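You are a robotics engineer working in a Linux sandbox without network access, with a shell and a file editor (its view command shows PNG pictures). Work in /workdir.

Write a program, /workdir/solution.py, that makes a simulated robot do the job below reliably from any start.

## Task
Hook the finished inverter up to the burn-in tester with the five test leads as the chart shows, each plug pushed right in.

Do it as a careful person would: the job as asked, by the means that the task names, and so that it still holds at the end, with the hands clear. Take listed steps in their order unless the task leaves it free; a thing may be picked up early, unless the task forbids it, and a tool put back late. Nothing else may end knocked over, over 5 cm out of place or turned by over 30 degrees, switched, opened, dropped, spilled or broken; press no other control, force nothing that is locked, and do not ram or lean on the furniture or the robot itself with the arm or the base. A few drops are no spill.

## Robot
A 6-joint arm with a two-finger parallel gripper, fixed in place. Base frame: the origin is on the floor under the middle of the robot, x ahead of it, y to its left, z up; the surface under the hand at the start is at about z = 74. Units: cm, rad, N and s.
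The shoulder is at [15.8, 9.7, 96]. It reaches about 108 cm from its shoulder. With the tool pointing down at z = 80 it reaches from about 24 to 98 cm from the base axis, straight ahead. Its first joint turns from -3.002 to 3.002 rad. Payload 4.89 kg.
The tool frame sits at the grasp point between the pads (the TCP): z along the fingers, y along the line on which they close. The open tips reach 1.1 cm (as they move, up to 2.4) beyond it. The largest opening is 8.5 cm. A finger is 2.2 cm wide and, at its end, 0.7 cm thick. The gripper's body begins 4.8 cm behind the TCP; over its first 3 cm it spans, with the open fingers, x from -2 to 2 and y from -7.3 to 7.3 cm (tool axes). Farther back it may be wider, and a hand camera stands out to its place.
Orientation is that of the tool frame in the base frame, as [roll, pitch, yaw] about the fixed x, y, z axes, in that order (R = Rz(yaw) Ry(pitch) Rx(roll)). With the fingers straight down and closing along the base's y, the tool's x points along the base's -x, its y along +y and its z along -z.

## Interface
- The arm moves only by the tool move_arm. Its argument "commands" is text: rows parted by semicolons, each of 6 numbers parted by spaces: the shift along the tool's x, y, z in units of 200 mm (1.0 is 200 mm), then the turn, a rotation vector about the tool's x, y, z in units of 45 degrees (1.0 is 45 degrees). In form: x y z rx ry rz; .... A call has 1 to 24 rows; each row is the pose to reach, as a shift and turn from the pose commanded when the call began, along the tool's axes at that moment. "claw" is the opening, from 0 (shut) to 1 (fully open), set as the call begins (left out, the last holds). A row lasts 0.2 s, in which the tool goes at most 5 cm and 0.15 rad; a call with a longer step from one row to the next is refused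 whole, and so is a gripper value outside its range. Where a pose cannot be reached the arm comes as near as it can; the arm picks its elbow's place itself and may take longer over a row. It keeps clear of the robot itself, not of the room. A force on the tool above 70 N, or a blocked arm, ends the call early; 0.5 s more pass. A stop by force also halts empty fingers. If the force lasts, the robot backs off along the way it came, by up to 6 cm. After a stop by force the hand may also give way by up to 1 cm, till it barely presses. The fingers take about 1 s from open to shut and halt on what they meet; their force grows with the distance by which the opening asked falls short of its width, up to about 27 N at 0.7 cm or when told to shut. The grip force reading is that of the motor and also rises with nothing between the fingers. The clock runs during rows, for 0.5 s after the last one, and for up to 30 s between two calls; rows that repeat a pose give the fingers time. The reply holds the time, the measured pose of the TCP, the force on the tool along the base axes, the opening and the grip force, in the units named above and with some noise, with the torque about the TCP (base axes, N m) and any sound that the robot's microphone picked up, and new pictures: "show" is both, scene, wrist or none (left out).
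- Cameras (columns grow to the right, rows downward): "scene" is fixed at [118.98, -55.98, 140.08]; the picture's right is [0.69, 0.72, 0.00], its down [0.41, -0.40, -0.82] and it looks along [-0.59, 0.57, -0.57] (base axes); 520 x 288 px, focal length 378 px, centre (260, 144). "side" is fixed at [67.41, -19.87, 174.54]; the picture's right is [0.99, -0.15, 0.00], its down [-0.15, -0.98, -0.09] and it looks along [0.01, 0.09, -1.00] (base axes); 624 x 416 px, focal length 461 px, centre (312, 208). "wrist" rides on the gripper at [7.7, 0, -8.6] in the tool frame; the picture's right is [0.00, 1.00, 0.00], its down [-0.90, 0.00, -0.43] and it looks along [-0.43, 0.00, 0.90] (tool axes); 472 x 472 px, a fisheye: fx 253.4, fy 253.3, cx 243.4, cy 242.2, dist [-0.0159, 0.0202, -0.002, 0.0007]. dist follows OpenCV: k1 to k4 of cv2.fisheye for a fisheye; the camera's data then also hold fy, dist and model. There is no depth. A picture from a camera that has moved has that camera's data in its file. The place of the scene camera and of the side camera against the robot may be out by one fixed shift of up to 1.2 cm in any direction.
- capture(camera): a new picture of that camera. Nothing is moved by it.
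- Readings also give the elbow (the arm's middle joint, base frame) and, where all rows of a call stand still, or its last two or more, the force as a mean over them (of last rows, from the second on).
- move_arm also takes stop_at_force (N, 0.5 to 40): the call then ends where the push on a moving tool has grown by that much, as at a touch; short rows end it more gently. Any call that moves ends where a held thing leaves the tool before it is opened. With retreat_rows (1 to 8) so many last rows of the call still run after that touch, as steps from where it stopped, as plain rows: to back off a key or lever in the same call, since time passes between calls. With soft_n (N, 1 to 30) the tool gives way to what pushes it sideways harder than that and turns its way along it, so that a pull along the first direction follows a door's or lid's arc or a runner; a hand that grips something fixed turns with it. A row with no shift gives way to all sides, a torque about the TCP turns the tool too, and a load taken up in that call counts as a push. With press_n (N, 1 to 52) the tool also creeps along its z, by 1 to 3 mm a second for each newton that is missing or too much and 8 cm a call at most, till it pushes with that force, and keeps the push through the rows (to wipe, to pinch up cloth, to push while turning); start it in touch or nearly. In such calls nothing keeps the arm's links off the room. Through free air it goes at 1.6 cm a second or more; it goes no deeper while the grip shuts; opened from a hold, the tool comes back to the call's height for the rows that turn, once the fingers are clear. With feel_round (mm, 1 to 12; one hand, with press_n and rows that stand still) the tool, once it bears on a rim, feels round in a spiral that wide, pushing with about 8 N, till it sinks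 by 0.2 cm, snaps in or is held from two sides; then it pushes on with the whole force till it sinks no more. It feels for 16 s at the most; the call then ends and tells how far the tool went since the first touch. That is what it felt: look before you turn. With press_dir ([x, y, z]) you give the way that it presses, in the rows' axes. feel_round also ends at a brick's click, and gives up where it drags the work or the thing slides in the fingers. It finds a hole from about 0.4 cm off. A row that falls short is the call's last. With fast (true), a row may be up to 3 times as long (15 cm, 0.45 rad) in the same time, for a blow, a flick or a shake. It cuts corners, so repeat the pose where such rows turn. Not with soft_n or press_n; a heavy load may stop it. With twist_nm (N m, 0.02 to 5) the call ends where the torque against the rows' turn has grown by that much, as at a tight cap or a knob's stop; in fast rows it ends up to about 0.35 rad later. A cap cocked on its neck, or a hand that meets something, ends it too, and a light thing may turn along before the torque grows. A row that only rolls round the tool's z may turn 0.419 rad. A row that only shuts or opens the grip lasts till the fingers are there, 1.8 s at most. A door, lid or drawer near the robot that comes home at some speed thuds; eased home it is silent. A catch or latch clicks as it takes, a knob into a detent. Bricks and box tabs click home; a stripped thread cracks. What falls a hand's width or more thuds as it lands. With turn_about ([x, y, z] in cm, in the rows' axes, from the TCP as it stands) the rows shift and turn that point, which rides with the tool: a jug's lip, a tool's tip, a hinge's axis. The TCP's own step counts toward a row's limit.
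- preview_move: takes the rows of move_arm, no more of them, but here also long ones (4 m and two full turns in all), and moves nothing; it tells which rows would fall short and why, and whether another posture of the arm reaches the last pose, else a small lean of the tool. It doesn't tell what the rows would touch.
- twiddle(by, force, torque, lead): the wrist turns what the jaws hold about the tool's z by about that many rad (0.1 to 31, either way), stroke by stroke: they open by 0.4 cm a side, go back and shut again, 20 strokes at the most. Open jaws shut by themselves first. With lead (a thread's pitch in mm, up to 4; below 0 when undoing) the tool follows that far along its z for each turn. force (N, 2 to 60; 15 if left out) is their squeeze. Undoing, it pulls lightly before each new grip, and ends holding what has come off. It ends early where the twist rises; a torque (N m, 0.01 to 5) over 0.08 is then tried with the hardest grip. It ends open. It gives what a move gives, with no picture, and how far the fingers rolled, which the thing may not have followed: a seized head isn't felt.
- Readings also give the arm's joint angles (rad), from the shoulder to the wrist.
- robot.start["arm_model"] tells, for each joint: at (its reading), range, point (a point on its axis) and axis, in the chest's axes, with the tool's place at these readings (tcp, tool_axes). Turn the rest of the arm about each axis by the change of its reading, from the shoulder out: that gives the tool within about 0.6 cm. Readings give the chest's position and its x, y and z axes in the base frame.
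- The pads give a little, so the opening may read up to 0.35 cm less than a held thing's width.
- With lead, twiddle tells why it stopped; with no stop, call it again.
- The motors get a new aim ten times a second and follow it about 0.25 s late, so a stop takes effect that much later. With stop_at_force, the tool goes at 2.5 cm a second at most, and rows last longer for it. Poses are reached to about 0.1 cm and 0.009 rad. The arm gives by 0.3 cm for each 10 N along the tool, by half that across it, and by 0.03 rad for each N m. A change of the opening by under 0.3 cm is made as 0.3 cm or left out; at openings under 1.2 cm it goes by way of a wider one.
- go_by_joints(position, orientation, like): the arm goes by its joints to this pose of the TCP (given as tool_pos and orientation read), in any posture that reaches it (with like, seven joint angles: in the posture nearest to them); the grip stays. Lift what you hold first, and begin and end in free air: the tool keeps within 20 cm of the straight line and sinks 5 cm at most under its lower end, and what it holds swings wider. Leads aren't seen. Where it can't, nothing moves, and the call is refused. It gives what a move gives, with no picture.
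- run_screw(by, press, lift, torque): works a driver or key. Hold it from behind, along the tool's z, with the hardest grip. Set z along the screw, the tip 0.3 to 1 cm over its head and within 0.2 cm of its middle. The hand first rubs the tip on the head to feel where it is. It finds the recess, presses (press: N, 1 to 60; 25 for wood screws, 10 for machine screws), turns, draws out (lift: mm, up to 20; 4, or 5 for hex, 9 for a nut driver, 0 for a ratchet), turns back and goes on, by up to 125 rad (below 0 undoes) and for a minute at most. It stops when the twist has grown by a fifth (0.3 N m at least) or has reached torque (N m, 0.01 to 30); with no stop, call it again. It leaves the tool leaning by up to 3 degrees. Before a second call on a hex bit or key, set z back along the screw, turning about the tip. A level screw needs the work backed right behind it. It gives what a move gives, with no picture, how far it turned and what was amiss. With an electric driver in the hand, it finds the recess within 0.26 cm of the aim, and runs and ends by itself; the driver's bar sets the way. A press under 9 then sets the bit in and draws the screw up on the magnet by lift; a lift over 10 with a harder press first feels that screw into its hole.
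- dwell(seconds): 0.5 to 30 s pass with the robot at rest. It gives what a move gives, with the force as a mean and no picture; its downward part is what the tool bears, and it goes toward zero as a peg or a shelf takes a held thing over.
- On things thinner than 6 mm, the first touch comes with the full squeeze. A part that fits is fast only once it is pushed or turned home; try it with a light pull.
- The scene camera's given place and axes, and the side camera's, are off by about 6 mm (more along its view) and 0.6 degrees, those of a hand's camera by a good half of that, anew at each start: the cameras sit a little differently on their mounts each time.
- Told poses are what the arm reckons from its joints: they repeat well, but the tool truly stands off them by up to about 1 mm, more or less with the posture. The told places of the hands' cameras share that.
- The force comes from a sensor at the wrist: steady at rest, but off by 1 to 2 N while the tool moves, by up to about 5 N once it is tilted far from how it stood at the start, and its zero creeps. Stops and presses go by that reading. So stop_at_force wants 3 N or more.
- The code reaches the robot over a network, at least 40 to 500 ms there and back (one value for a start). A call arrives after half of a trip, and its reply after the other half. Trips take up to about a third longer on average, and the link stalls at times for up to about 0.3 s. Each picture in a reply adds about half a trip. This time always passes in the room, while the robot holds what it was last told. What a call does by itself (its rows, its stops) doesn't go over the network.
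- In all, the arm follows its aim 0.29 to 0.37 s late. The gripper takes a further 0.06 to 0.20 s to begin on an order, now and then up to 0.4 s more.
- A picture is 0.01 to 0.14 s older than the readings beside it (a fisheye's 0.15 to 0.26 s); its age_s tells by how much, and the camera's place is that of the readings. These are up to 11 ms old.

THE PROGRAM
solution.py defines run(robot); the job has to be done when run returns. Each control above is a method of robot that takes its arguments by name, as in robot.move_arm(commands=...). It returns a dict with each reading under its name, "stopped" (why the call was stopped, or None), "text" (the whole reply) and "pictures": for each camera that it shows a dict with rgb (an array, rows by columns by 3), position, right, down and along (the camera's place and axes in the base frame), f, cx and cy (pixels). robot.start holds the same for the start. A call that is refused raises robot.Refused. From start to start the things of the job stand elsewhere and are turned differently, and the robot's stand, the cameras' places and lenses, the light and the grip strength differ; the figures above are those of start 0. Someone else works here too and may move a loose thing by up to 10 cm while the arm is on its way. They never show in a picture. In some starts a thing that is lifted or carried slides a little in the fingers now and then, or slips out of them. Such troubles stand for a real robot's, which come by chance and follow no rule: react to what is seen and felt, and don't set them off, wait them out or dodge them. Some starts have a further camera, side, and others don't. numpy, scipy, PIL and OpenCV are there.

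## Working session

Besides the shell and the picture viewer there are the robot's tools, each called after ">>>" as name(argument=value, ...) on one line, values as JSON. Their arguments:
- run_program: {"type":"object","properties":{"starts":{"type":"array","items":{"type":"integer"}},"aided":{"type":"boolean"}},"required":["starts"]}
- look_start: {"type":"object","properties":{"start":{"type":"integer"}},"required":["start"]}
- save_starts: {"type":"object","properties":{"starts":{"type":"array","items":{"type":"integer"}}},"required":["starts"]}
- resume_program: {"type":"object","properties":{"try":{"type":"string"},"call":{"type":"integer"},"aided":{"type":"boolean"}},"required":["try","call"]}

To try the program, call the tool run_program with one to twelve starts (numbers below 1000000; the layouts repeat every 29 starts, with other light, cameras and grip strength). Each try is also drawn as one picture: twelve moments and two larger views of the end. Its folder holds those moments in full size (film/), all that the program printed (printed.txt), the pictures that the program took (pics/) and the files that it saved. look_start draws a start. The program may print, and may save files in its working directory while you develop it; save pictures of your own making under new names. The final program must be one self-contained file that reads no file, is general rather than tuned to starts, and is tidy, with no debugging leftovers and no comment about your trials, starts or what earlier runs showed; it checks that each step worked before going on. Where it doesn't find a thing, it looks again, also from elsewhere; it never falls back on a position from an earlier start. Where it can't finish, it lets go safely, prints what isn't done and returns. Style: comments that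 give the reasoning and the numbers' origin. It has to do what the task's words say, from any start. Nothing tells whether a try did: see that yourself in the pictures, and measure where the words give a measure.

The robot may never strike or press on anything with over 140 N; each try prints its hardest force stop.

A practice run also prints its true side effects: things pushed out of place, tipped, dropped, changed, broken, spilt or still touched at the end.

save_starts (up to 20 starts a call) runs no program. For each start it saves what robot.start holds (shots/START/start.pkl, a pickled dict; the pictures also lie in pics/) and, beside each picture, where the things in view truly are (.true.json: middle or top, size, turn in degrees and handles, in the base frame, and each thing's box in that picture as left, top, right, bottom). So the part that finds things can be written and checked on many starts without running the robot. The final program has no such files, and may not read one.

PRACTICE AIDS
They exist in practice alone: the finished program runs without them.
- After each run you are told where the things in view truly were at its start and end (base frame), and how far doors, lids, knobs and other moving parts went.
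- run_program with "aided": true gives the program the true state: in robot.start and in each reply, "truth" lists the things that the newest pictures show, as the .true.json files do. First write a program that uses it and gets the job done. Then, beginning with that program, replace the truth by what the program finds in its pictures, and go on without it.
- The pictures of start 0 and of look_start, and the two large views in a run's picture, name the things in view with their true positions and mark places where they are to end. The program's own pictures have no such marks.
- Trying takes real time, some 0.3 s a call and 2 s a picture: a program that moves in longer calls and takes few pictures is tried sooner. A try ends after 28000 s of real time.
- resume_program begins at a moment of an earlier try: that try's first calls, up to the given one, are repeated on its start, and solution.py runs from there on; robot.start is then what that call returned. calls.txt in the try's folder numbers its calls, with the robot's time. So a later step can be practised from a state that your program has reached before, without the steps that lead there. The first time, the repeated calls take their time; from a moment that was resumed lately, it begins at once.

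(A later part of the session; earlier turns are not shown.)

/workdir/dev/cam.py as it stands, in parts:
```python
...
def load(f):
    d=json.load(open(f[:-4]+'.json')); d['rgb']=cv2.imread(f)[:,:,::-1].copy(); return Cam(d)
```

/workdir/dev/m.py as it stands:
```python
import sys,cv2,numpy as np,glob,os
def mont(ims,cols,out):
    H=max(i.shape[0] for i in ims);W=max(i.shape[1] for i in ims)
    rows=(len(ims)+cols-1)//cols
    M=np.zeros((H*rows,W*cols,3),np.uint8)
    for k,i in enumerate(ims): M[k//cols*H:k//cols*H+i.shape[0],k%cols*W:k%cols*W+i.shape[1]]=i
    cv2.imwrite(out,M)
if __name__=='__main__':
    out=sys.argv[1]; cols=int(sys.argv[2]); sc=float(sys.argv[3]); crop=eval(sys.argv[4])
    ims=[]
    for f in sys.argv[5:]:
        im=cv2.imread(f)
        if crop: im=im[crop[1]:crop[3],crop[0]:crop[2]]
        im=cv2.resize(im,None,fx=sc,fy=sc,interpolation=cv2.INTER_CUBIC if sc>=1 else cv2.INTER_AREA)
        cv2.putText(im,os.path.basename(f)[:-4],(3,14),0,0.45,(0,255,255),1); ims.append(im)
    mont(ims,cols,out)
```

>>> run_program(starts=[2,4,9,14,23,26], aided=true)

```text
start 2: the program ran to its end; ended at 237 s after 117 calls; force stops 0; side effects: none; picture: runs/005_start2/film.png
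truly, at the start (base frame, cm): red test lead middle [79.0, -4.7, 75.1]; red plug middle [58.5, -4.8, 76.9], turned 0.0 degrees; red plug middle [99.5, -4.8, 76.9], turned 180.0 degrees; black test lead middle [79.0, -1.9, 75.0]; black plug middle [55.9, -2.1, 76.9], turned 0.0 degrees; black plug middle [102.1, -2.1, 76.9], turned 180.0 degrees; brown test lead middle [79.0, 0.7, 75.1]; brown plug middle [58.5, 0.6, 76.9], turned 0.0 degrees; brown plug middle [99.5, 0.6, 76.9], turned 180.0 degrees; blue test lead middle [79.0, 3.5, 75.0]; blue plug middle [55.9, 3.3, 76.9], turned 0.0 degrees; blue plug middle [102.1, 3.3, 76.9], turned -180.0 degrees; green test lead middle [79.0, 6.1, 75.1]; green plug middle [58.5, 6.0, 76.9], turned 0.0 degrees; green plug middle [99.5, 6.0, 76.9], turned 180.0 degrees
truly, at the end (base frame, cm): red test lead middle [70.8, 8.9, 77.5]; red plug middle [57.9, 13.6, 79.9], turned -72.0 degrees; red plug middle [84.5, 19.8, 79.9], turned -145.0 degrees; black test lead middle [75.7, 7.2, 77.9]; black plug middle [62.1, 13.6, 79.9], turned -74.0 degrees; black plug middle [89.8, 19.8, 79.9], turned -143.0 degrees; brown test lead middle [80.4, 5.8, 77.1]; brown plug middle [66.3, 13.6, 79.9], turned -69.0 degrees; brown plug middle [95.2, 13.6, 79.9], turned -114.0 degrees; blue test lead middle [77.7, 3.9, 76.2]; blue plug middle [70.5, 13.6, 79.9], turned -71.0 degrees; blue plug middle [89.8, 13.6, 79.9], turned -115.0 degrees; green test lead middle [79.5, 5.0, 76.6]; green plug middle [74.7, 13.6, 79.9], turned -70.0 degrees; green plug middle [84.5, 13.6, 80.3], turned -113.0 degrees; finished inverter middle [65.5, 16.6, 76.6], turned 0.0 degrees
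ain, or is held from two sides;
     went [-0.01, 0.0, -0.6]
104  t 211.9 [84.24, 19.64, 82.11] [-3.138, 0.356, -2.529] F [0.2, -0.9, 0.5] gap 2.83 0.1  
105 after red T t 213.2 [84.26, 19.6, 88.09] [3.138, 0.346, -2.531] F [0.5, -0.3, 0.0] gap 2.83 0.1  
      red plug [58.5, -4.8, 76.9] -3.0 0 in tool [36.81 -5.22 -1.39]
      red plug [84.5, 19.8, 79.9] -145.0 0 in tool [ 2.48 -0.    7.81]
      burn-in tester [82.5  6.6 76.6] 0.0
===== red I
106 pre red I t 215.8 [58.57, -4.76, 88.0] [3.14, 0.002, 3.14] F [0.3, 0.6, 0.2] gap 2.83 0.1  
      red plug [58.5, -4.8, 76.9] -3.0 0 in tool [ 0.09 -0.06 11.1 ]
      red plug [84.5, 19.8, 79.9] -145.0 0 in tool [-25.87  24.59   8.19]
      finished inverter [55.5  6.6 76.6] 0.0
107  t 217.0 [58.57, -4.83, 83.52] [3.14, 0.002, 3.14] F [0.4, 0.2, 0.7] gap 2.83 0.1  
108  t 219.4 [58.55, -4.82, 79.19] [3.141, 0.002, 3.14] F [0.3, 0.0, 0.5] gap 2.83 0.1  
109  t 220.8 [58.55, -4.82, 79.19] [3.141, 0.002, 3.14] F [0.3, 0.3, 0.6] gap 1.25 24.6  
110 lifted red I t 222.1 [58.55, -4.79, 87.48] [3.14, 0.002, 3.14] F [0.5, 0.2, -0.6] gap 1.25 24.8  
      red plug [58.5, -4.8, 85.2] -3.0 0 in tool [ 0.05 -0.01  2.28]
      red plug [84.5, 19.8, 79.9] -145.0 0 in tool [-25.9   24.62   7.67]
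      finished inverter [55.5  6.6 76.6] 0.0
111 hover red I t 224.9 [57.76, 13.65, 87.43] [3.142, -0.002, 1.922] F [0.4, -0.3, 0.1] gap 1.25 24.8  
      red plug [57.7, 13.7, 85.1] -72.0 0 in tool [ 0.06 -0.04  2.33]
      red plug [84.5, 19.8, 79.9] -145.0 0 in tool [-3.44 27.23  7.51]
      finished inverter [55.5  6.6 76.6] 0.0
112  t 225.9 [57.78, 13.63, 84.81] [3.14, -0.002, 1.924] F [0.6, 0.2, 0.2] gap 1.25 24.7  
113  t 227.3 [57.84, 13.6, 83.76] [3.14, 0.0, 1.922] F [1.2, -0.7, 0.2] gap 1.25 24.7  stopped in row 1: the force on the tool changed by as much as was aske
114  t 231.2 [57.95, 13.52, 82.13] [-3.132, -0.016, 1.923] F [0.3, 0.1, 2.9] gap 1.25 25.1 snap stopped in row 10: it sank and bears again, or is held from two sides;
     went [0.1, -0.04, -1.31]
115  t 232.6 [57.95, 13.52, 82.13] [-3.132, -0.016, 1.923] F [0.3, 0.3, 1.0] gap 2.83 0.1  
116 after red I t 233.9 [57.94, 13.55, 88.15] [-3.141, 0.0, 1.923] F [0.2, 0.2, -0.1] gap 2.83 0.0  
      red plug [57.9, 13.6, 79.9] -72.0 0 in tool [ 0.06 -0.02  8.25]
      red plug [84.5, 19.8, 79.9] -145.0 0 in tool [-3.3  27.09  8.23]
      finished inverter [55.5  6.6 76.6] 0.0
117 final t 236.9 [77.97, 12.07, 98.09] [3.14, 0.004, 3.14] F [0.1, 0.4, -0.2] gap 8.53 0.0

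start 4: the program ran to its end; ended at 243 s after 117 calls; force stops 0; side effects: none; picture: runs/005_start4/film.png
truly, at the start (base frame, cm): red test lead middle [74.0, -19.7, 75.1]; red plug middle [53.5, -19.8, 76.9], turned 0.0 degrees; red plug middle [94.5, -19.8, 76.9], turned 180.0 degrees; black test lead middle [74.0, -17.0, 75.0]; black plug middle [50.9, -17.1, 76.9], turned 0.0 degrees; black plug middle [97.1, -17.1, 76.9], turned 180.0 degrees; brown test lead middle [74.0, -14.3, 75.1]; brown plug middle [53.5, -14.4, 76.9], turned 0.0 degrees; brown plug middle [94.5, -14.4, 76.9], turned 180.0 degrees; blue test lead middle [74.0, -11.6, 75.0]; blue plug middle [50.9, -11.7, 76.9], turned 0.0 degrees; blue plug middle [97.1, -11.7, 76.9], turned 180.0 degrees; green test lead middle [74.0, -8.9, 75.1]; green plug middle [53.5, -9.0, 76.9], turned 0.0 degrees; green plug middle [94.5, -9.0, 76.9], turned 180.0 degrees; hook-up chart middle [74.0, 19.0, 87.3], turned 0.0 degrees
truly, at the end (base frame, cm): red test lead middle [65.8, -6.1, 77.5]; red plug middle [52.9, -1.4, 79.9], turned -73.0 degrees; red plug middle [79.5, 4.8, 79.9], turned -145.0 degrees; black test lead middle [70.7, -7.8, 77.9]; black plug middle [57.1, -1.4, 79.9], turned -73.0 degrees; black plug middle [84.8, 4.8, 79.9], turned -144.0 degrees; brown test lead middle [75.4, -9.2, 77.1]; brown plug middle [61.3, -1.4, 79.9], turned -70.0 degrees; brown plug middle [90.2, -1.4, 79.9], turned -115.0 degrees; blue test lead middle [73.0, -11.3, 76.2]; blue plug middle [65.5, -1.4, 79.9], turned -72.0 degrees; blue plug middle [84.8, -1.4, 79.9], turned -114.0 degrees; green test lead middle [74.6, -10.1, 76.5]; green plug middle [69.7, -1.4,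 79.9], turned -70.0 degrees; green plug middle [79.5, -1.4, 79.9], turned -113.0 degrees; finished inverter middle [60.5, 1.6, 76.6], turned 0.0 degrees
ears again, or is held from two sides;
     went [-0.04, -0.04, -0.64]
104  t 215.4 [79.19, 4.56, 82.01] [3.138, 0.361, -2.531] F [-0.4, -0.3, -0.3] gap 2.85 0.0  
105 after red T t 216.8 [79.23, 4.51, 88.04] [3.138, 0.352, -2.531] F [-0.2, -0.3, -1.1] gap 2.85 0.1  
      red plug [53.5, -19.9, 76.9] -3.0 0 in tool [36.77 -5.24 -1.66]
      red plug [79.5, 4.8, 79.9] -145.0 0 in tool [2.44 0.05 7.77]
      burn-in tester [82.5  6.6 76.6] 0.0
===== red I
106 pre red I t 219.4 [53.56, -19.79, 87.82] [3.138, 0.002, -3.138] F [0.4, 0.6, 0.0] gap 2.85 0.2  
      red plug [53.5, -19.9, 76.9] -3.0 0 in tool [ 0.08 -0.15 10.92]
      red plug [79.5, 4.8, 79.9] -145.0 0 in tool [-26.01  24.47   8.06]
      finished inverter [55.5  6.6 76.6] 0.0
107  t 220.5 [53.55, -19.82, 83.34] [3.14, 0.0, -3.138] F [0.4, 0.3, 1.0] gap 2.85 0.1  
108  t 223.0 [53.58, -19.81, 79.04] [3.14, 0.0, -3.138] F [0.0, 0.4, 1.0] gap 2.85 0.0  
109  t 224.6 [53.58, -19.81, 79.04] [3.14, 0.0, -3.138] F [0.1, 0.8, 0.9] gap 1.29 38.1  
110 lifted red I t 226.0 [53.5, -19.78, 87.33] [3.14, 0.0, -3.138] F [0.4, 0.6, -0.2] gap 1.29 37.9  
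      red plug [53.4, -19.8, 85.2] -4.0 0 in tool [ 0.1  -0.02  2.13]
      red plug [79.5, 4.8, 79.9] -145.0 0 in tool [-26.09  24.47   7.47]
      finished inverter [55.5  6.6 76.6] 0.0
111 hover red I t 228.9 [52.73, -1.39, 87.33] [3.141, 0.0, 1.924] F [0.2, -0.3, 0.7] gap 1.25 37.8  
      red plug [52.7, -1.2, 85.2] -74.0 0 in tool [0.19 0.04 2.13]
      red plug [79.5, 4.8, 79.9] -145.0 0 in tool [-3.45 27.25  7.45]
      finished inverter [55.5  6.6 76.6] 0.0
112  t 230.0 [52.73, -1.42, 84.64] [3.141, 0.0, 1.924] F [0.3, 0.4, 0.6] gap 1.25 37.6  
113  t 231.4 [52.69, -1.42, 83.83] [3.141, 0.0, 1.924] F [0.3, 0.3, 1.8] gap 1.25 37.5  stopped in row 1: the force on the tool changed by as much as was aske
114  t 237.3 [52.93, -1.58, 81.97] [3.136, 0.0, 1.922] F [1.6, 0.7, 0.5] gap 1.25 37.5 snap stopped in row 10: it sank and bears again, or is held from two sides;
     went [0.22, -0.18, -1.88]
115  t 238.8 [52.92, -1.58, 81.96] [3.136, 0.0, 1.922] F [-0.3, 0.3, 1.1] gap 2.85 0.2  
116 after red I t 240.2 [52.94, -1.61, 87.99] [3.136, 0.0, 1.922] F [0.1, 0.5, -0.1] gap 2.85 0.0  
      red plug [52.9, -1.4, 79.9] -73.0 0 in tool [ 0.21 -0.01  8.09]
      red plug [79.5, 4.8, 79.9] -145.0 0 in tool [-3.12 27.1   8.24]
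      finished inverter [55.5  6.6 76.6] 0.0
117 final t 243.2 [73.0, -3.07, 98.04] [3.138, 0.004, -3.141] F [0.1, 0.6, 0.4] gap 8.47 0.0

start 9: the program ran to its end; ended at 238 s after 117 calls; force stops 0; side effects: none; picture: runs/005_start9/film.png
truly, at the start (base frame, cm): red test lead middle [79.0, -14.7, 75.1]; red plug middle [58.5, -14.8, 76.9], turned 0.0 degrees; red plug middle [99.5, -14.8, 76.9], turned 180.0 degrees; black test lead middle [79.0, -11.9, 75.0]; black plug middle [55.9, -12.1, 76.9], turned 0.0 degrees; black plug middle [102.1, -12.1, 76.9], turned 180.0 degrees; brown test lead middle [79.0, -9.3, 75.1]; brown plug middle [58.5, -9.4, 76.9], turned 0.0 degrees; brown plug middle [99.5, -9.4, 76.9], turned 180.0 degrees; blue test lead middle [79.0, -6.5, 75.0]; blue plug middle [55.9, -6.7, 76.9], turned 0.0 degrees; blue plug middle [102.1, -6.7, 76.9], turned -180.0 degrees; green test lead middle [79.0, -3.9, 75.1]; green plug middle [58.5, -4.0, 76.9], turned 0.0 degrees; green plug middle [99.5, -4.0, 76.9], turned 180.0 degrees; finished inverter middle [65.5, 6.6, 76.6], turned 0.0 degrees
truly, at the end (base frame, cm): red test lead middle [70.7, -1.1, 77.6]; red plug middle [57.9, 3.6, 79.9], turned -75.0 degrees; red plug middle [84.5, 9.8, 79.9], turned -146.0 degrees; black test lead middle [75.7, -2.8, 78.0]; black plug middle [62.1, 3.6, 79.9], turned -74.0 degrees; black plug middle [89.8, 9.8, 79.9], turned -144.0 degrees; brown test lead middle [80.4, -4.2, 77.2]; brown plug middle [66.3, 3.6, 79.9], turned -74.0 degrees; brown plug middle [95.2, 3.6, 79.9], turned -112.0 degrees; blue test lead middle [77.4, -6.0, 76.3]; blue plug middle [70.5, 3.6, 79.9], turned -71.0 degrees; blue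 plug middle [89.8, 3.6, 79.9], turned -115.0 degrees; green test lead middle [79.5, -5.3, 76.6]; green plug middle [74.7, 3.6, 79.9], turned -72.0 degrees; green plug middle [84.5, 3.6, 80.1], turned -112.0 degrees; finished inverter middle [65.5, 6.6, 76.6], turned 0.0 degrees
n, or is held from two sides;
     went [-0.04, -0.03, -0.62]
104  t 211.2 [84.24, 9.6, 81.97] [3.138, 0.359, -2.529] F [-0.6, 0.2, 0.3] gap 2.84 0.0  
105 after red T t 212.5 [84.23, 9.58, 87.98] [3.14, 0.351, -2.529] F [-0.3, -0.9, -0.3] gap 2.84 0.0  
      red plug [58.5, -14.8, 76.9] -5.0 0 in tool [36.74 -5.15 -1.66]
      red plug [84.5, 9.8, 79.9] -146.0 0 in tool [2.45 0.01 7.71]
      burn-in tester [82.5  6.6 76.6] 0.0
===== red I
106 pre red I t 215.1 [58.57, -14.78, 87.95] [3.14, 0.004, -3.138] F [-0.1, -1.4, 0.0] gap 2.84 0.0  
      red plug [58.5, -14.8, 76.9] -5.0 0 in tool [ 0.11 -0.04 11.05]
      red plug [84.5, 9.8, 79.9] -146.0 0 in tool [-25.99  24.47   8.19]
      finished inverter [55.5  6.6 76.6] 0.0
107  t 216.2 [58.58, -14.77, 83.33] [3.14, 0.0, -3.138] F [0.0, -0.9, -0.2] gap 2.81 0.1  
108  t 218.6 [58.63, -14.82, 79.11] [3.14, 0.002, -3.138] F [0.0, -0.9, 0.0] gap 2.81 0.2  
109  t 220.1 [58.63, -14.82, 79.1] [3.14, 0.002, -3.138] F [-0.2, -1.1, -0.1] gap 1.28 40.8  
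110 lifted red I t 221.4 [58.6, -14.8, 87.41] [3.14, 0.002, -3.138] F [0.4, -0.8, -0.5] gap 1.28 40.8  
      red plug [58.4, -14.8, 85.2] -5.0 0 in tool [ 0.2  -0.    2.21]
      red plug [84.5, 9.8, 79.9] -146.0 0 in tool [-25.97  24.49   7.6 ]
      finished inverter [55.5  6.6 76.6] 0.0
111 hover red I t 224.2 [57.74, 3.64, 87.38] [3.138, -0.005, 1.921] F [0.0, -1.2, 0.0] gap 1.28 41.0  
      red plug [57.7, 3.8, 85.2] -75.0 0 in tool [0.15 0.01 2.18]
      red plug [84.5, 9.8, 79.9] -146.0 0 in tool [-3.43 27.22  7.56]
      finished inverter [55.5  6.6 76.6] 0.0
112  t 225.3 [57.74, 3.58, 84.66] [3.138, 0.0, 1.922] F [-0.6, -0.7, -0.4] gap 1.28 40.9  
113  t 226.7 [57.76, 3.61, 83.89] [3.14, 0.002, 1.922] F [-1.1, -1.2, 1.4] gap 1.28 41.4  stopped in row 1: the force on the tool changed by as much as was aske
114  t 232.5 [57.93, 3.38, 82.09] [3.135, -0.004, 1.92] F [0.2, 0.2, 1.0] gap 1.28 41.0 snap stopped in row 10: it sank and bears again, or is held from two sides;
     went [0.17, -0.19, -1.8]
115  t 233.8 [57.93, 3.38, 82.09] [3.135, -0.004, 1.92] F [-0.1, -0.1, 0.0] gap 2.84 0.0  
116 after red I t 235.1 [57.9, 3.42, 88.04] [3.141, 0.0, 1.92] F [0.2, -0.3, -0.5] gap 2.84 0.1  
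      red plug [57.9, 3.6, 79.9] -75.0 1 in tool [0.17 0.06 8.14]
      red plug [84.5, 9.8, 79.9] -146.0 0 in tool [-3.11 27.17  8.16]
      finished inverter [55.5  6.6 76.6] 0.0
117 final t 238.1 [78.03, 2.02, 98.02] [3.141, -0.002, 3.14] F [0.0, -0.9, 0.4] gap 8.51 0.1

start 14: the program ran to its end; ended at 240 s after 117 calls; force stops 0; side effects: none; picture: runs/005_start14/film.png
truly, at the start (base frame, cm): red test lead middle [69.0, -9.7, 75.1]; red plug middle [48.5, -9.8, 76.9], turned 0.0 degrees; red plug middle [89.5, -9.8, 76.9], turned 180.0 degrees; black test lead middle [69.0, -6.9, 75.0]; black plug middle [45.9, -7.1, 76.9], turned 0.0 degrees; black plug middle [92.1, -7.1, 76.9], turned 180.0 degrees; brown test lead middle [69.0, -4.3, 75.1]; brown plug middle [48.5, -4.4, 76.9], turned 0.0 degrees; brown plug middle [89.5, -4.4, 76.9], turned 180.0 degrees; blue test lead middle [69.0, -1.5, 75.0]; blue plug middle [45.9, -1.7, 76.9], turned 0.0 degrees; blue plug middle [92.1, -1.7, 76.9], turned -180.0 degrees; green test lead middle [69.0, 1.1, 75.1]; green plug middle [48.5, 1.0, 76.9], turned 0.0 degrees; green plug middle [89.5, 1.0, 76.9], turned 180.0 degrees
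truly, at the end (base frame, cm): red test lead middle [60.8, 3.8, 77.6]; red plug middle [47.9, 8.6, 79.9], turned -73.0 degrees; red plug middle [74.5, 14.8, 79.9], turned -145.0 degrees; black test lead middle [65.7, 2.2, 77.8]; black plug middle [52.1, 8.6, 79.9], turned -73.0 degrees; black plug middle [79.8, 14.8, 79.9], turned -143.0 degrees; brown test lead middle [70.6, 1.0, 76.9]; brown plug middle [56.3, 8.6, 79.9], turned -69.0 degrees; brown plug middle [85.2, 8.6, 79.9], turned -111.0 degrees; blue test lead middle [67.4, -0.9, 76.2]; blue plug middle [60.5, 8.6, 79.9], turned -71.0 degrees; blue plug middle [79.8, 8.6, 79.9], turned -117.0 degrees; green test lead middle [69.2, -0.4, 76.7]; green plug middle [64.7, 8.6, 79.9], turned -71.0 degrees; green plug middle [74.5, 8.6, 79.9], turned -112.0 degrees; finished inverter middle [55.5, 11.6, 76.6], turned 0.0 degrees
held from two sides;
     went [-0.04, -0.02, -1.14]
104  t 213.9 [74.22, 14.59, 82.02] [3.14, 0.354, -2.531] F [0.6, 0.1, 1.2] gap 2.83 0.0  
105 after red T t 215.3 [74.24, 14.61, 87.98] [3.14, 0.354, -2.531] F [-0.1, 0.1, -0.3] gap 2.83 0.1  
      red plug [48.5, -9.8, 76.9] -4.0 0 in tool [36.75 -5.24 -1.78]
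      red plug [74.5, 14.8, 79.9] -145.0 0 in tool [ 2.5  -0.01  7.69]
      burn-in tester [82.5  6.6 76.6] 0.0
===== red I
106 pre red I t 217.9 [48.57, -9.73, 88.03] [-3.142, 0.0, -3.14] F [0.2, 0.8, 0.3] gap 2.83 0.1  
      red plug [48.5, -9.8, 76.9] -4.0 0 in tool [ 0.07 -0.07 11.13]
      red plug [74.5, 14.8, 79.9] -145.0 0 in tool [-25.97  24.49   8.14]
      finished inverter [55.5  6.6 76.6] 0.0
107  t 219.0 [48.56, -9.75, 83.55] [-3.142, -0.002, -3.14] F [-0.7, 0.2, 0.0] gap 2.83 0.0  
108  t 221.5 [48.52, -9.71, 79.18] [-3.142, -0.002, -3.14] F [-0.5, -0.4, 0.1] gap 2.83 0.0  
109  t 223.1 [48.53, -9.74, 79.18] [-3.142, -0.002, -3.14] F [-0.6, -0.3, 0.7] gap 1.24 32.8  
110 lifted red I t 224.5 [48.5, -9.73, 87.47] [-3.142, -0.002, -3.14] F [-0.5, -0.4, 0.5] gap 1.24 32.2  
      red plug [48.4, -9.7, 85.2] -4.0 1 in tool [0.1  0.03 2.27]
      red plug [74.5, 14.8, 79.9] -145.0 0 in tool [-26.05  24.49   7.53]
      finished inverter [55.5  6.6 76.6] 0.0
111 hover red I t 227.3 [47.75, 8.68, 87.49] [3.14, -0.002, 1.918] F [-0.1, -0.2, 0.1] gap 1.24 32.9  
      red plug [47.8, 8.8, 85.2] -74.0 0 in tool [0.09 0.08 2.29]
      red plug [74.5, 14.8, 79.9] -145.0 0 in tool [-3.36 27.22  7.63]
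      finished inverter [55.5  6.6 76.6] 0.0
112  t 228.3 [47.77, 8.68, 84.8] [3.14, 0.0, 1.92] F [-0.2, -0.3, -0.2] gap 1.24 32.7  
113  t 229.9 [47.82, 8.59, 83.76] [3.14, 0.0, 1.92] F [1.2, -1.0, 0.5] gap 1.24 32.8  stopped in row 1: the force on the tool changed by as much as was aske
114  t 234.5 [47.93, 8.48, 82.19] [-3.133, -0.014, 1.923] F [0.6, -0.7, 1.1] gap 1.24 32.9 snap stopped in row 10: it sank and bears again, or is held from two sides;
     went [0.08, -0.07, -1.19]
115  t 235.7 [47.93, 8.48, 82.19] [-3.131, -0.014, 1.923] F [-0.2, 0.2, 0.3] gap 2.83 0.0  
116 after red I t 237.1 [47.95, 8.48, 88.15] [-3.137, 0.003, 1.923] F [-0.4, -0.3, -0.3] gap 2.83 0.1  
      red plug [47.9, 8.6, 79.9] -73.0 0 in tool [0.15 0.03 8.25]
      red plug [74.5, 14.8, 79.9] -145.0 0 in tool [-3.2  27.14  8.14]
      finished inverter [55.5  6.6 76.6] 0.0
117 final t 240.1 [68.03, 7.05, 97.96] [3.138, -0.002, 3.14] F [-0.5, 0.0, 0.6] gap 8.52 0.0

start 23: the program ran to its end; ended at 259 s after 117 calls; force stops 0; side effects: none; picture: runs/005_start23/film.png
truly, at the start (base frame, cm): red test lead middle [79.0, -14.7, 75.1]; red plug middle [58.5, -14.8, 76.9], turned 0.0 degrees; red plug middle [99.5, -14.8, 76.9], turned 180.0 degrees; black test lead middle [79.0, -11.9, 75.0]; black plug middle [55.9, -12.1, 76.9], turned 0.0 degrees; black plug middle [102.1, -12.1, 76.9], turned 180.0 degrees; brown test lead middle [79.0, -9.3, 75.1]; brown plug middle [58.5, -9.4, 76.9], turned 0.0 degrees; brown plug middle [99.5, -9.4, 76.9], turned 180.0 degrees; blue test lead middle [79.0, -6.5, 75.0]; blue plug middle [55.9, -6.7, 76.9], turned 0.0 degrees; blue plug middle [102.1, -6.7, 76.9], turned -180.0 degrees; green test lead middle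 [79.0, -3.9, 75.1]; green plug middle [58.5, -4.0, 76.9], turned 0.0 degrees; green plug middle [99.5, -4.0, 76.9], turned 180.0 degrees; door lever middle [18.9, 37.2, 102.1], turned to -0.0 degrees (shut 0.0, open 40.0)
truly, at the end (base frame, cm): red test lead middle [70.7, -1.2, 77.8]; red plug middle [57.9, 3.6, 79.9], turned -75.0 degrees; red plug middle [84.5, 9.8, 79.9], turned -145.0 degrees; black test lead middle [75.5, -2.9, 78.2]; black plug middle [62.1, 3.6, 80.3], turned -73.0 degrees; black plug middle [89.8, 9.8, 79.9], turned -143.0 degrees; brown test lead middle [80.6, -4.6, 77.6]; brown plug middle [66.3, 3.6, 79.9], turned -68.0 degrees; brown plug middle [95.2, 3.6, 80.2], turned -115.0 degrees; blue test lead middle [78.0, -6.2, 76.2]; blue plug middle [70.5, 3.6, 79.9], turned -72.0 degrees; blue plug middle [89.8, 3.6, 79.9], turned -114.0 degrees; green test lead middle [79.8, -4.1, 77.2]; green plug middle [74.7, 3.6, 79.9], turned -66.0 degrees; green plug middle [84.5, 3.6, 79.9], turned -113.0 degrees; finished inverter middle [65.5, 6.6, 76.6], turned 0.0 degrees
truly, parts that move: door lever turns from 0 (shut) to 40 (open) degrees: -0 at the start, -0 to -0 on the way, -0 at the end
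held from two sides;
     went [-0.01, -0.02, -0.63]
104  t 230.8 [84.22, 9.54, 82.16] [3.138, 0.365, -2.534] F [0.2, 0.2, 0.3] gap 2.85 0.1  
105 after red T t 232.2 [84.25, 9.53, 88.06] [3.138, 0.353, -2.534] F [0.1, -0.2, -0.2] gap 2.85 0.0  
      red plug [58.5, -14.8, 76.9] -6.0 0 in tool [36.73 -5.27 -1.66]
      red plug [84.5, 9.8, 79.9] -145.0 0 in tool [2.48 0.05 7.78]
      burn-in tester [82.5  6.6 76.6] 0.0
===== red I
106 pre red I t 235.0 [58.54, -14.8, 87.85] [3.142, 0.0, -3.141] F [0.4, 0.0, 0.1] gap 2.85 0.0  
      red plug [58.5, -14.8, 76.9] -6.0 0 in tool [ 0.04  0.   10.95]
      red plug [84.5, 9.8, 79.9] -145.0 0 in tool [-25.97  24.59   7.94]
      finished inverter [55.5  6.6 76.6] 0.0
107  t 236.1 [58.53, -14.77, 83.36] [3.142, -0.004, 3.141] F [0.1, -0.8, 0.5] gap 2.85 0.0  
108  t 238.7 [58.59, -14.8, 79.09] [3.142, -0.002, 3.141] F [0.0, 0.0, 0.6] gap 2.85 0.1  
109  t 240.3 [58.59, -14.8, 79.09] [3.142, -0.002, 3.141] F [-0.1, 0.0, 0.4] gap 1.29 31.0  
110 lifted red I t 241.7 [58.58, -14.81, 87.38] [3.142, -0.002, 3.141] F [0.1, 0.3, -0.9] gap 1.29 30.8  
      red plug [58.4, -14.8, 85.2] -7.0 0 in tool [0.18 0.01 2.18]
      red plug [84.5, 9.8, 79.9] -145.0 0 in tool [-25.92  24.63   7.42]
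      finished inverter [55.5  6.6 76.6] 0.0
111 hover red I t 244.7 [57.79, 3.59, 87.39] [-3.14, 0.002, 1.92] F [-0.3, -0.8, -0.1] gap 1.29 31.0  
      red plug [57.7, 3.7, 85.2] -76.0 1 in tool [ 0.14 -0.04  2.19]
      red plug [84.5, 9.8, 79.9] -145.0 0 in tool [-3.29 27.23  7.45]
      finished inverter [55.5  6.6 76.6] 0.0
112  t 245.8 [57.77, 3.58, 84.76] [-3.14, 0.002, 1.921] F [0.5, 0.1, 0.3] gap 1.29 30.7  
113  t 247.3 [57.8, 3.56, 83.84] [3.141, 0.002, 1.921] F [0.1, 0.1, 0.8] gap 1.29 30.9  stopped in row 1: the force on the tool changed by as much as was aske
114  t 253.0 [58.0, 3.52, 81.71] [-3.139, -0.004, 1.916] F [-1.0, -0.4, 1.8] gap 1.29 30.8 snap stopped in row 10: it sank and bears again, or is held from two sides;
     went [0.06, -0.02, -1.64]
115  t 254.5 [58.0, 3.52, 81.71] [-3.139, -0.005, 1.916] F [-0.6, -0.3, 0.5] gap 2.85 0.1  
116 after red I t 255.9 [58.05, 3.54, 87.7] [-3.139, -0.005, 1.916] F [0.2, 0.1, -0.5] gap 2.85 0.1  
      red plug [57.9, 3.6, 79.9] -75.0 0 in tool [ 0.07 -0.1   7.8 ]
      red plug [84.5, 9.8, 79.9] -145.0 0 in tool [-3.1  27.03  7.71]
      finished inverter [55.5  6.6 76.6] 0.0
117 final t 259.0 [78.07, 1.99, 97.92] [-3.142, 0.002, -3.14] F [-0.5, -0.1, 0.3] gap 8.47 0.1

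start 26: the program ran to its end; ended at 248 s after 117 calls; force stops 0; side effects: none; picture: runs/005_start26/film.png
truly, at the start (base frame, cm): red test lead middle [74.0, 0.3, 75.1]; red plug middle [53.5, 0.2, 76.9], turned 0.0 degrees; red plug middle [94.5, 0.2, 76.9], turned 180.0 degrees; black test lead middle [74.0, 3.0, 75.0]; black plug middle [50.9, 2.9, 76.9], turned 0.0 degrees; black plug middle [97.1, 2.9, 76.9], turned 180.0 degrees; brown test lead middle [74.0, 5.7, 75.1]; brown plug middle [53.5, 5.6, 76.9], turned 0.0 degrees; brown plug middle [94.5, 5.6, 76.9], turned 180.0 degrees; blue test lead middle [74.0, 8.4, 75.0]; blue plug middle [50.9, 8.3, 76.9], turned 0.0 degrees; blue plug middle [97.1, 8.3, 76.9], turned 180.0 degrees; green test lead middle [74.0, 11.1, 75.1]; green plug middle [53.5, 11.0, 76.9], turned 0.0 degrees; green plug middle [94.5, 11.0, 76.9], turned 180.0 degrees; finished inverter middle [60.5, 21.6, 76.6], turned 0.0 degrees
truly, at the end (base frame, cm): red test lead middle [65.8, 13.8, 77.6]; red plug middle [52.9, 18.6, 79.9], turned -72.0 degrees; red plug middle [79.5, 24.8, 79.9], turned -145.0 degrees; black test lead middle [70.7, 12.2, 77.9]; black plug middle [57.1, 18.6, 79.9], turned -73.0 degrees; black plug middle [84.8, 24.8, 79.9], turned -144.0 degrees; brown test lead middle [75.5, 10.8, 77.2]; brown plug middle [61.3, 18.6, 79.9], turned -70.0 degrees; brown plug middle [90.2, 18.6, 79.9], turned -114.0 degrees; blue test lead middle [72.8, 8.8, 76.2]; blue plug middle [65.5, 18.6, 79.9], turned -72.0 degrees; blue plug middle [84.8, 18.6, 79.9], turned -114.0 degrees; green test lead middle [74.6, 9.9, 76.5]; green plug middle [69.7, 18.6, 79.9], turned -67.0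 degrees; green plug middle [79.5, 18.6, 79.9], turned -112.0 degrees; finished inverter middle [60.5, 21.6, 76.6], turned 0.0 degrees
 from two sides;
     went [0.0, -0.02, -1.15]
104  t 220.7 [79.21, 24.58, 82.01] [-3.141, 0.352, -2.529] F [0.5, -1.2, -0.3] gap 2.84 0.1  
105 after red T t 222.1 [79.21, 24.58, 88.06] [-3.141, 0.352, -2.529] F [0.8, -1.7, -1.5] gap 2.84 0.1  
      red plug [53.5, 0.1, 76.9] -1.0 0 in tool [36.81 -5.25 -1.63]
      red plug [79.5, 24.8, 79.9] -145.0 0 in tool [2.47 0.02 7.79]
      burn-in tester [82.5  6.6 76.6] 0.0
===== red I
106 pre red I t 224.8 [53.57, 0.21, 88.0] [-3.14, 0.004, 3.142] F [0.0, -0.1, 0.1] gap 2.81 0.1  
      red plug [53.5, 0.1, 76.9] -1.0 0 in tool [ 0.11 -0.09 11.1 ]
      red plug [79.5, 24.8, 79.9] -145.0 0 in tool [-25.91  24.59   8.16]
      finished inverter [55.5  6.6 76.6] 0.0
107  t 225.8 [53.53, 0.26, 83.47] [-3.138, 0.004, 3.142] F [0.3, -0.3, 0.0] gap 2.81 0.1  
108  t 228.3 [53.53, 0.21, 79.17] [-3.138, 0.004, 3.142] F [0.0, -0.1, 0.5] gap 2.81 0.2  
109  t 229.9 [53.53, 0.21, 79.17] [-3.138, 0.004, 3.142] F [-0.1, -0.5, 0.6] gap 1.24 41.5  
110 lifted red I t 231.3 [53.55, 0.22, 87.47] [-3.138, 0.004, 3.142] F [0.3, -0.7, -0.6] gap 1.24 42.1  
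      red plug [53.5, 0.2, 85.2] -2.0 0 in tool [ 0.06 -0.01  2.27]
      red plug [79.5, 24.8, 79.9] -145.0 0 in tool [-25.93  24.6    7.59]
      finished inverter [55.5  6.6 76.6] 0.0
111 hover red I t 234.2 [52.72, 18.61, 87.47] [-3.138, 0.004, 1.922] F [0.6, -0.8, -0.3] gap 1.24 41.4  
      red plug [52.7, 18.7, 85.2] -72.0 0 in tool [0.1  0.02 2.27]
      red plug [79.5, 24.8, 79.9] -145.0 0 in tool [-3.37 27.3   7.49]
      finished inverter [55.5  6.6 76.6] 0.0
112  t 235.2 [52.77, 18.61, 84.76] [-3.138, 0.004, 1.922] F [-0.1, -0.2, -0.5] gap 1.24 41.8  
113  t 236.7 [52.77, 18.58, 83.92] [-3.138, 0.004, 1.922] F [0.1, -0.8, -0.8] gap 1.24 41.8  stopped in row 1: the force on the tool changed by as much as was aske
114  t 241.9 [52.93, 18.53, 82.16] [-3.14, 0.0, 1.922] F [0.9, -1.3, 2.0] gap 1.24 42.6 snap stopped in row 10: it sank and bears again, or is held from two sides;
     went [0.03, -0.04, -0.96]
115  t 243.3 [52.92, 18.53, 82.16] [-3.141, 0.0, 1.922] F [0.7, -0.5, -0.1] gap 2.84 0.1  
116 after red I t 244.7 [52.93, 18.51, 88.13] [-3.141, 0.0, 1.922] F [0.4, 0.3, -1.2] gap 2.84 0.0  
      red plug [52.9, 18.6, 79.9] -72.0 0 in tool [0.09 0.01 8.23]
      red plug [79.5, 24.8, 79.9] -145.0 0 in tool [-3.23 27.12  8.21]
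      finished inverter [55.5  6.6 76.6] 0.0
117 final t 247.8 [73.04, 17.01, 97.92] [3.141, 0.0, -3.14] F [0.3, -0.7, -0.6] gap 8.51 0.1
```

```bash
cd /workdir; ls -ld --time-style=full-iso runs/005*; python3 - <<'E'
import pickle,numpy as np,glob
for s in [2,4,9,14,23,26]:
    L=pickle.load(open(f'/workdir/runs/005_start{s}/log.pkl','rb'))
    print('start',s)
    for i,(t,r) in enumerate(L):
        if t.startswith('after'):
            col=t.split()[1]
            pr=L[i-2][1]; tc=L[i-3][1]
            P=[x for x in r['truth'] if x['name']==col+' plug']
            P=min(P,key=lambda x:np.linalg.norm(np.array(x['centre'])-r['tool_pos']))
            from scipy.spatial.transform import Rotation as Rot
            def inh(r):
                R=Rot.from_euler('xyz',r['orientation']).as_matrix()
                P=min([x for x in r['truth'] if x['name']==col+' plug'],key=lambda x:np.linalg.norm(np.array(x['centre'])-r['tool_pos']))
                return np.round(R.T@(np.array(P['centre'])-r['tool_pos']),1),P['tilt']
            print('  ',t,'grip',pr['gripper_force'],'lift',*inh(L[i-6][1]),'hov',*inh(L[i-5][1]),'touch',tc['tool_pos'][2],'end',pr['tool_pos'][2],pr.get('heard'),pr['mean force'] if 'mean force' in pr else '', 'dt %.1f'%(pr['time']-tc['time']),P['centre'][2],(pr['stopped'] or '')[18:45])
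E
```

```text
drwxr-xr-x 4 agent agent 4096 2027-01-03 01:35:31.022718145 +0000 runs/005_start14
drwxr-xr-x 4 agent agent 4096 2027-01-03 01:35:41.598718591 +0000 runs/005_start2
drwxr-xr-x 4 agent agent 4096 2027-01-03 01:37:52.534724114 +0000 runs/005_start23
drwxr-xr-x 4 agent agent 4096 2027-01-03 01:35:57.566719265 +0000 runs/005_start26
drwxr-xr-x 4 agent agent 4096 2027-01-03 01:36:06.422719638 +0000 runs/005_start4
drwxr-xr-x 4 agent agent 4096 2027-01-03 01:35:15.414717487 +0000 runs/005_start9
start 2
   after green T grip 24.4 lift [ 0.4 -0.   2.2] 0 hov [0.4 0.  2.3] 0 touch 83.41 end 82.57 None [0.06, -0.34, 7.8] dt 7.9 80.3  it sank and bears again, o
   after green I grip 25.0 lift [ 0.1 -0.1  2.5] 1 hov [ 0.  -0.   2.5] 1 touch 83.41 end 82.41 snap [-1.16, -0.61, 7.99] dt 7.3 79.9  it sank and bears again, o
   after blue T grip 24.8 lift [0.5 0.  2.2] 0 hov [ 0.5 -0.   2.3] 1 touch 83.78 end 82.19 snap [-1.85, -0.17, 9.91] dt 3.7 79.9  it sank and bears again, o
   after blue I grip 24.3 lift [ 0.  -0.   2.2] 0 hov [0.  0.  2.2] 0 touch 83.39 end 82.1 snap [-0.3, -0.96, 9.6] dt 3.5 79.9  it sank and bears again, o
   after brown I grip 24.4 lift [0.1 0.  2.3] 0 hov [ 0.  -0.   2.2] 0 touch 83.68 end 82.16 snap [-0.38, -0.19, 8.77] dt 6.5 79.9  it sank and bears again, o
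   after brown T grip 24.8 lift [ 0.5 -0.   2. ] 3 hov [ 0.5 -0.   2.1] 3 touch 83.47 end 82.01 snap [-1.95, 0.3, 11.62] dt 3.8 79.9  it sank and bears again, o
   after black T grip 24.9 lift [0.4 0.  2.2] 0 hov [ 0.5 -0.1  2.3] 0 touch 83.39 end 82.18 snap [-1.36, -0.37, 11.67] dt 3.4 79.9  it sank and bears again, o
   after black I grip 24.4 lift [0.1 0.  2.2] 0 hov [ 0.1 -0.   2.3] 0 touch 83.47 end 82.1 snap [0.73, -0.89, 9.35] dt 3.5 79.9  it sank and bears again, o
   after red T grip 24.8 lift [ 0.5 -0.   2.3] 0 hov [0.5 0.  2.2] 0 touch 83.31 end 82.18 snap [-0.92, -0.09, 9.9] dt 4.4 79.9  it sank and bears again, o
   after red I grip 25.1 lift [ 0.1 -0.   2.3] 0 hov [ 0.1 -0.   2.3] 0 touch 83.76 end 82.13 snap [0.95, -0.71, 10.14] dt 3.9 79.9  it sank and bears again, o
start 4
   after green T grip 38.3 lift [0.4 0.  2.2] 0 hov [0.5 0.  2.2] 1 touch 83.37 end 82.09 snap [-1.79, -0.92, 8.2] dt 4.3 79.9  it sank and bears again, o
   after green I grip 37.6 lift [ 0.  -0.   2.3] 0 hov [ 0.1 -0.   2.3] 0 touch 83.31 end 82.08 snap [-2.25, -0.86, 10.97] dt 4.3 79.9  it sank and bears again, o
   after blue T grip 37.6 lift [0.5 0.1 2.3] 0 hov [ 0.4 -0.   2.2] 0 touch 83.87 end 82.13 snap [-2.14, -0.87, 9.93] dt 3.6 79.9  it sank and bears again, o
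   after blue I grip 37.6 lift [0.  0.  2.3] 0 hov [0.1 0.  2.4] 0 touch 83.38 end 82.18 snap [-0.08, -1.38, 10.23] dt 4.7 79.9  it sank and bears again, o
   after brown I grip 37.5 lift [0.  0.  2.3] 1 hov [ 0.  -0.   2.4] 0 touch 83.38 end 82.11 snap [-0.47, -0.64, 9.96] dt 5.1 79.9  it sank and bears again, o
   after brown T grip 37.8 lift [ 0.5 -0.   2. ] 2 hov [0.5 0.  2.1] 2 touch 83.17 end 81.98 snap [-2.83, -0.57, 10.37] dt 3.4 79.9  it sank and bears again, o
   after black T grip 37.7 lift [0.4 0.  2.1] 0 hov [ 0.5 -0.   2.2] 0 touch 83.43 end 82.07 snap [-2.42, -0.41, 8.59] dt 6.5 79.9  it sank and bears again, o
   after black I grip 38.1 lift [0.  0.  2.3] 0 hov [0.1 0.1 2.3] 0 touch 83.83 end 82.17 snap [0.91, 0.11, 9.24] dt 4.7 79.9  it sank and bears again, o
   after red T grip 37.8 lift [0.5 0.1 2.2] 0 hov [ 0.5 -0.   2.2] 0 touch 83.31 end 82.11 snap [-1.96, -0.02, 8.94] dt 4.9 79.9  it sank and bears again, o
   after red I grip 37.5 lift [ 0.1 -0.   2.1] 0 hov [0.2 0.  2.1] 0 touch 83.83 end 81.97 snap [-0.91, 0.45, 9.49] dt 5.9 79.9  it sank and bears again, o
start 9
   after green T grip 40.5 lift [0.5 0.  2.2] 0 hov [ 0.4 -0.   2.2] 0 touch 83.39 end 82.37 None [-1.01, -0.7, 7.36] dt 9.6 80.1  it sank and bears again, o
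   after green I grip 40.8 lift [-0.1  0.   2.3] 0 hov [-0.1  0.1  2.4] 0 touch 83.45 end 82.26 snap [-0.81, -0.09, 12.51] dt 3.3 79.9  it sank and bears again, o
   after blue T grip 40.5 lift [0.4 0.  2.1] 0 hov [0.4 0.  2.1] 0 touch 83.45 end 82.04 snap [-4.82, -0.74, 8.43] dt 4.6 79.9  it sank and bears again, o
   after blue I grip 40.7 lift [ 0.1 -0.1  2.2] 0 hov [ 0.2 -0.   2.2] 0 touch 83.22 end 82.01 snap [-0.92, -1.97, 10.94] dt 3.5 79.9  it sank and bears again, o
   after brown I grip 40.9 lift [ 0.  -0.   2.3] 0 hov [ 0.  -0.   2.3] 0 touch 83.38 end 82.16 snap [-0.51, -1.21, 10.63] dt 3.5 79.9  it sank and bears again, o
   after brown T grip 40.2 lift [ 0.6 -0.   2.1] 3 hov [0.6 0.  2.1] 3 touch 83.77 end 81.99 snap [-1.85, -0.5, 11.94] dt 3.8 79.9  it sank and bears again, o
   after black T grip 41.0 lift [0.4 0.  2.1] 0 hov [ 0.5 -0.   2.1] 0 touch 83.56 end 82.04 snap [-2.64, -0.24, 11.23] dt 3.4 79.9  it sank and bears again, o
   after black I grip 40.7 lift [ 0.  -0.   2.4] 0 hov [0.  0.  2.3] 0 touch 83.79 end 82.23 snap [-0.29, -2.17, 10.38] dt 4.0 79.9  it sank and bears again, o
   after red T grip 41.2 lift [ 0.5 -0.   2.2] 0 hov [ 0.5 -0.   2.2] 0 touch 83.56 end 82.05 snap [-1.97, 0.06, 9.06] dt 5.1 79.9  it sank and bears again, o
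   after red I grip 41.0 lift [ 0.2 -0.   2.2] 0 hov [0.2 0.  2.2] 0 touch 83.89 end 82.09 snap [-1.45, -0.61, 9.13] dt 5.8 79.9  it sank and bears again, o
start 14
   after green T grip 33.3 lift [0.4 0.1 2.2] 0 hov [0.4 0.  2.2] 0 touch 83.56 end 82.11 snap [-2.34, 0.42, 10.39] dt 5.6 79.9  it sank and bears again, o
   after green I grip 33.1 lift [0.1 0.  2.2] 0 hov [0.1 0.1 2.2] 0 touch 83.47 end 82.14 snap [-2.93, -1.32, 11.27] dt 3.8 79.9  it sank and bears again, o
   after blue T grip 33.1 lift [0.4 0.  2.2] 0 hov [ 0.5 -0.   2.2] 0 touch 83.55 end 82.13 snap [-3.87, 0.94, 9.41] dt 5.7 79.9  it sank and bears again, o
   after blue I grip 32.8 lift [-0.   0.   2.3] 0 hov [0.1 0.  2.4] 0 touch 83.7 end 82.21 snap [-2.47, -1.16, 8.71] dt 5.2 79.9  it sank and bears again, o
   after brown I grip 32.9 lift [0.  0.1 2.2] 0 hov [ 0.1 -0.   2.3] 0 touch 83.4 end 82.16 snap [-1.63, -1.99, 9.46] dt 6.0 79.9  it sank and bears again, o
   after brown T grip 33.0 lift [0.6 0.  2.1] 0 hov [ 0.5 -0.   2.1] 0 touch 83.37 end 82.06 snap [-3.93, 1.42, 9.91] dt 4.2 79.9  it sank and bears again, o
   after black T grip 32.8 lift [ 0.5 -0.   2.2] 0 hov [ 0.4 -0.   2.1] 0 touch 83.24 end 82.08 snap [-2.57, 0.45, 11.55] dt 3.3 79.9  it sank and bears again, o
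   after black I grip 33.1 lift [0.1 0.  2.4] 0 hov [0.1 0.  2.3] 0 touch 83.62 end 82.23 snap [-0.08, -1.18, 8.63] dt 5.4 79.9  it sank and bears again, o
   after red T grip 33.1 lift [0.4 0.  2.1] 1 hov [ 0.4 -0.   2.2] 1 touch 83.54 end 82.02 snap [-0.96, 0.18, 9.36] dt 3.5 79.9  it sank and bears again, o
   after red I grip 32.9 lift [0.1 0.  2.3] 1 hov [0.1 0.1 2.3] 0 touch 83.76 end 82.19 snap [0.25, -1.53, 9.12] dt 4.6 79.9  it sank and bears again, o
start 23
   after green T grip 30.8 lift [ 0.4 -0.   2.2] 0 hov [0.4 0.  2.2] 0 touch 83.38 end 82.1 snap [-1.17, -0.5, 11.63] dt 3.6 79.9  it sank and bears again, o
   after green I grip 31.2 lift [0.  0.  2.3] 0 hov [ 0.1 -0.   2.4] 0 touch 83.4 end 82.22 snap [-0.87, -0.17, 9.79] dt 3.1 79.9  it sank and bears again, o
   after blue T grip 30.7 lift [0.4 0.1 2.1] 0 hov [0.3 0.  2.1] 0 touch 83.22 end 82.03 snap [-3.04, -0.26, 10.02] dt 4.2 79.9  it sank and bears again, o
   after blue I grip 31.1 lift [0.  0.1 2.2] 0 hov [ 0.  -0.1  2.2] 0 touch 83.26 end 81.99 snap [-1.12, 0.63, 10.16] dt 4.7 79.9  it sank and bears again, o
   after brown I grip 30.4 lift [-0.  -0.   2.3] 0 hov [-0.  -0.   2.3] 0 touch 83.4 end 82.13 snap [-0.37, 0.97, 12.17] dt 3.9 79.9  it sank and bears again, o
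   after brown T grip 31.0 lift [ 0.5 -0.   2.1] 3 hov [0.4 0.  2.1] 3 touch 83.49 end 82.29 None [-2.73, -0.29, 9.42] dt 3.5 80.2  it sank and bears again, o
   after black T grip 30.6 lift [0.5 0.1 2.2] 0 hov [0.4 0.  2.2] 0 touch 83.36 end 82.15 snap [-1.55, 0.12, 11.28] dt 3.4 79.9  it sank and bears again, o
   after black I grip 31.0 lift [ 0.1 -0.   2.2] 0 hov [0.1 0.  2.2] 0 touch 83.38 end 82.45 None [0.71, -0.53, 7.1] dt 18.7 80.3 
   after red T grip 30.8 lift [0.5 0.1 2.2] 0 hov [ 0.4 -0.   2.2] 0 touch 83.36 end 82.16 snap [-1.14, 0.2, 9.6] dt 4.9 79.9  it sank and bears again, o
   after red I grip 30.8 lift [0.2 0.  2.2] 0 hov [ 0.1 -0.   2.2] 1 touch 83.84 end 81.71 snap [0.74, -0.36, 11.94] dt 5.7 79.9  it sank and bears again, o
start 26
   after green T grip 41.8 lift [ 0.4 -0.1  2.1] 0 hov [ 0.5 -0.   2.1] 0 touch 83.47 end 82.05 snap [-0.55, -0.25, 8.03] dt 5.1 79.9  it sank and bears again, o
   after green I grip 41.6 lift [ 0.1 -0.   2.2] 0 hov [0.1 0.  2.2] 0 touch 83.38 end 82.13 snap [-1.01, -1.73, 10.14] dt 4.6 79.9  it sank and bears again, o
   after blue T grip 42.2 lift [0.4 0.  2.2] 0 hov [0.4 0.  2.2] 0 touch 83.64 end 82.08 snap [-2.06, -1.26, 9.18] dt 3.7 79.9  it sank and bears again, o
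   after blue I grip 41.8 lift [ 0.1 -0.1  2.4] 0 hov [ 0.1 -0.   2.4] 0 touch 83.47 end 82.22 snap [0.72, -0.83, 8.58] dt 10.5 79.9  it sank and bears again, o
   after brown I grip 41.7 lift [0.  0.  2.3] 0 hov [0.  0.  2.3] 1 touch 83.36 end 82.2 snap [0.58, -0.75, 9.02] dt 4.9 79.9  it sank and bears again, o
   after brown T grip 41.7 lift [ 0.5 -0.   2.2] 3 hov [0.5 0.  2.2] 3 touch 83.34 end 82.14 snap [0.51, 0.31, 8.21] dt 8.3 79.9  it sank and bears again, o
   after black T grip 42.1 lift [ 0.4 -0.1  2.1] 0 hov [0.4 0.  2.1] 0 touch 83.7 end 82.03 snap [-2.69, -1.47, 8.34] dt 4.1 79.9  it sank and bears again, o
   after black I grip 41.8 lift [ 0.  -0.   2.3] 0 hov [0.  0.  2.2] 0 touch 83.35 end 82.11 snap [0.45, -1.35, 10.5] dt 3.7 79.9  it sank and bears again, o
   after red T grip 41.8 lift [ 0.4 -0.   2.2] 0 hov [ 0.5 -0.   2.2] 0 touch 83.58 end 82.14 snap [-0.78, -1.2, 8.26] dt 4.2 79.9  it sank and bears again, o
   after red I grip 42.6 lift [ 0.1 -0.   2.3] 0 hov [0.1 0.  2.3] 0 touch 83.92 end 82.16 snap [1.4, -1.89, 7.54] dt 5.2 79.9  it sank and bears again, o
```

```bash
cd /workdir && cat > dev/logs.py <<'E'
import pickle,numpy as np,cv2,sys
from m import mont
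def log(run): return pickle.load(open(f'/workdir/runs/{run}/log.pkl','rb'))
def pics(run,pref,cam='wrist'):
    return [(t,r) for t,r in log(run) if t.startswith(pref) and cam in r.get('pictures',{})]
def bgr(r,cam='wrist'): return r['pictures'][cam]['rgb'][:,:,::-1].copy()
E
cd dev; python3 - <<'E'
from logs import *
ims=[]
for s in [2,9,23]:
    for t,r in pics(f'005_start{s}','S')[:5]:
        if t!='S1x': ims.append(bgr(r))
mont([cv2.resize(i,None,fx=.85,fy=.85,interpolation=cv2.INTER_AREA) for i in ims],5,'../view/a.png')
ims=[]
for t,r in log('005_start4'):
    if t.split(' ')[0] in('pre','hover'):
        im=cv2.resize(bgr(r)[110:330,140:350],None,fx=1.9,fy=1.9,interpolation=cv2.INTER_CUBIC); cv2.putText(im,t,(3,14),0,0.5,(0,255,255),1); ims.append(im)
mont(ims[0::2]+ims[1::2],5,'../view/b.png')
E
```

```text
(no output)
```

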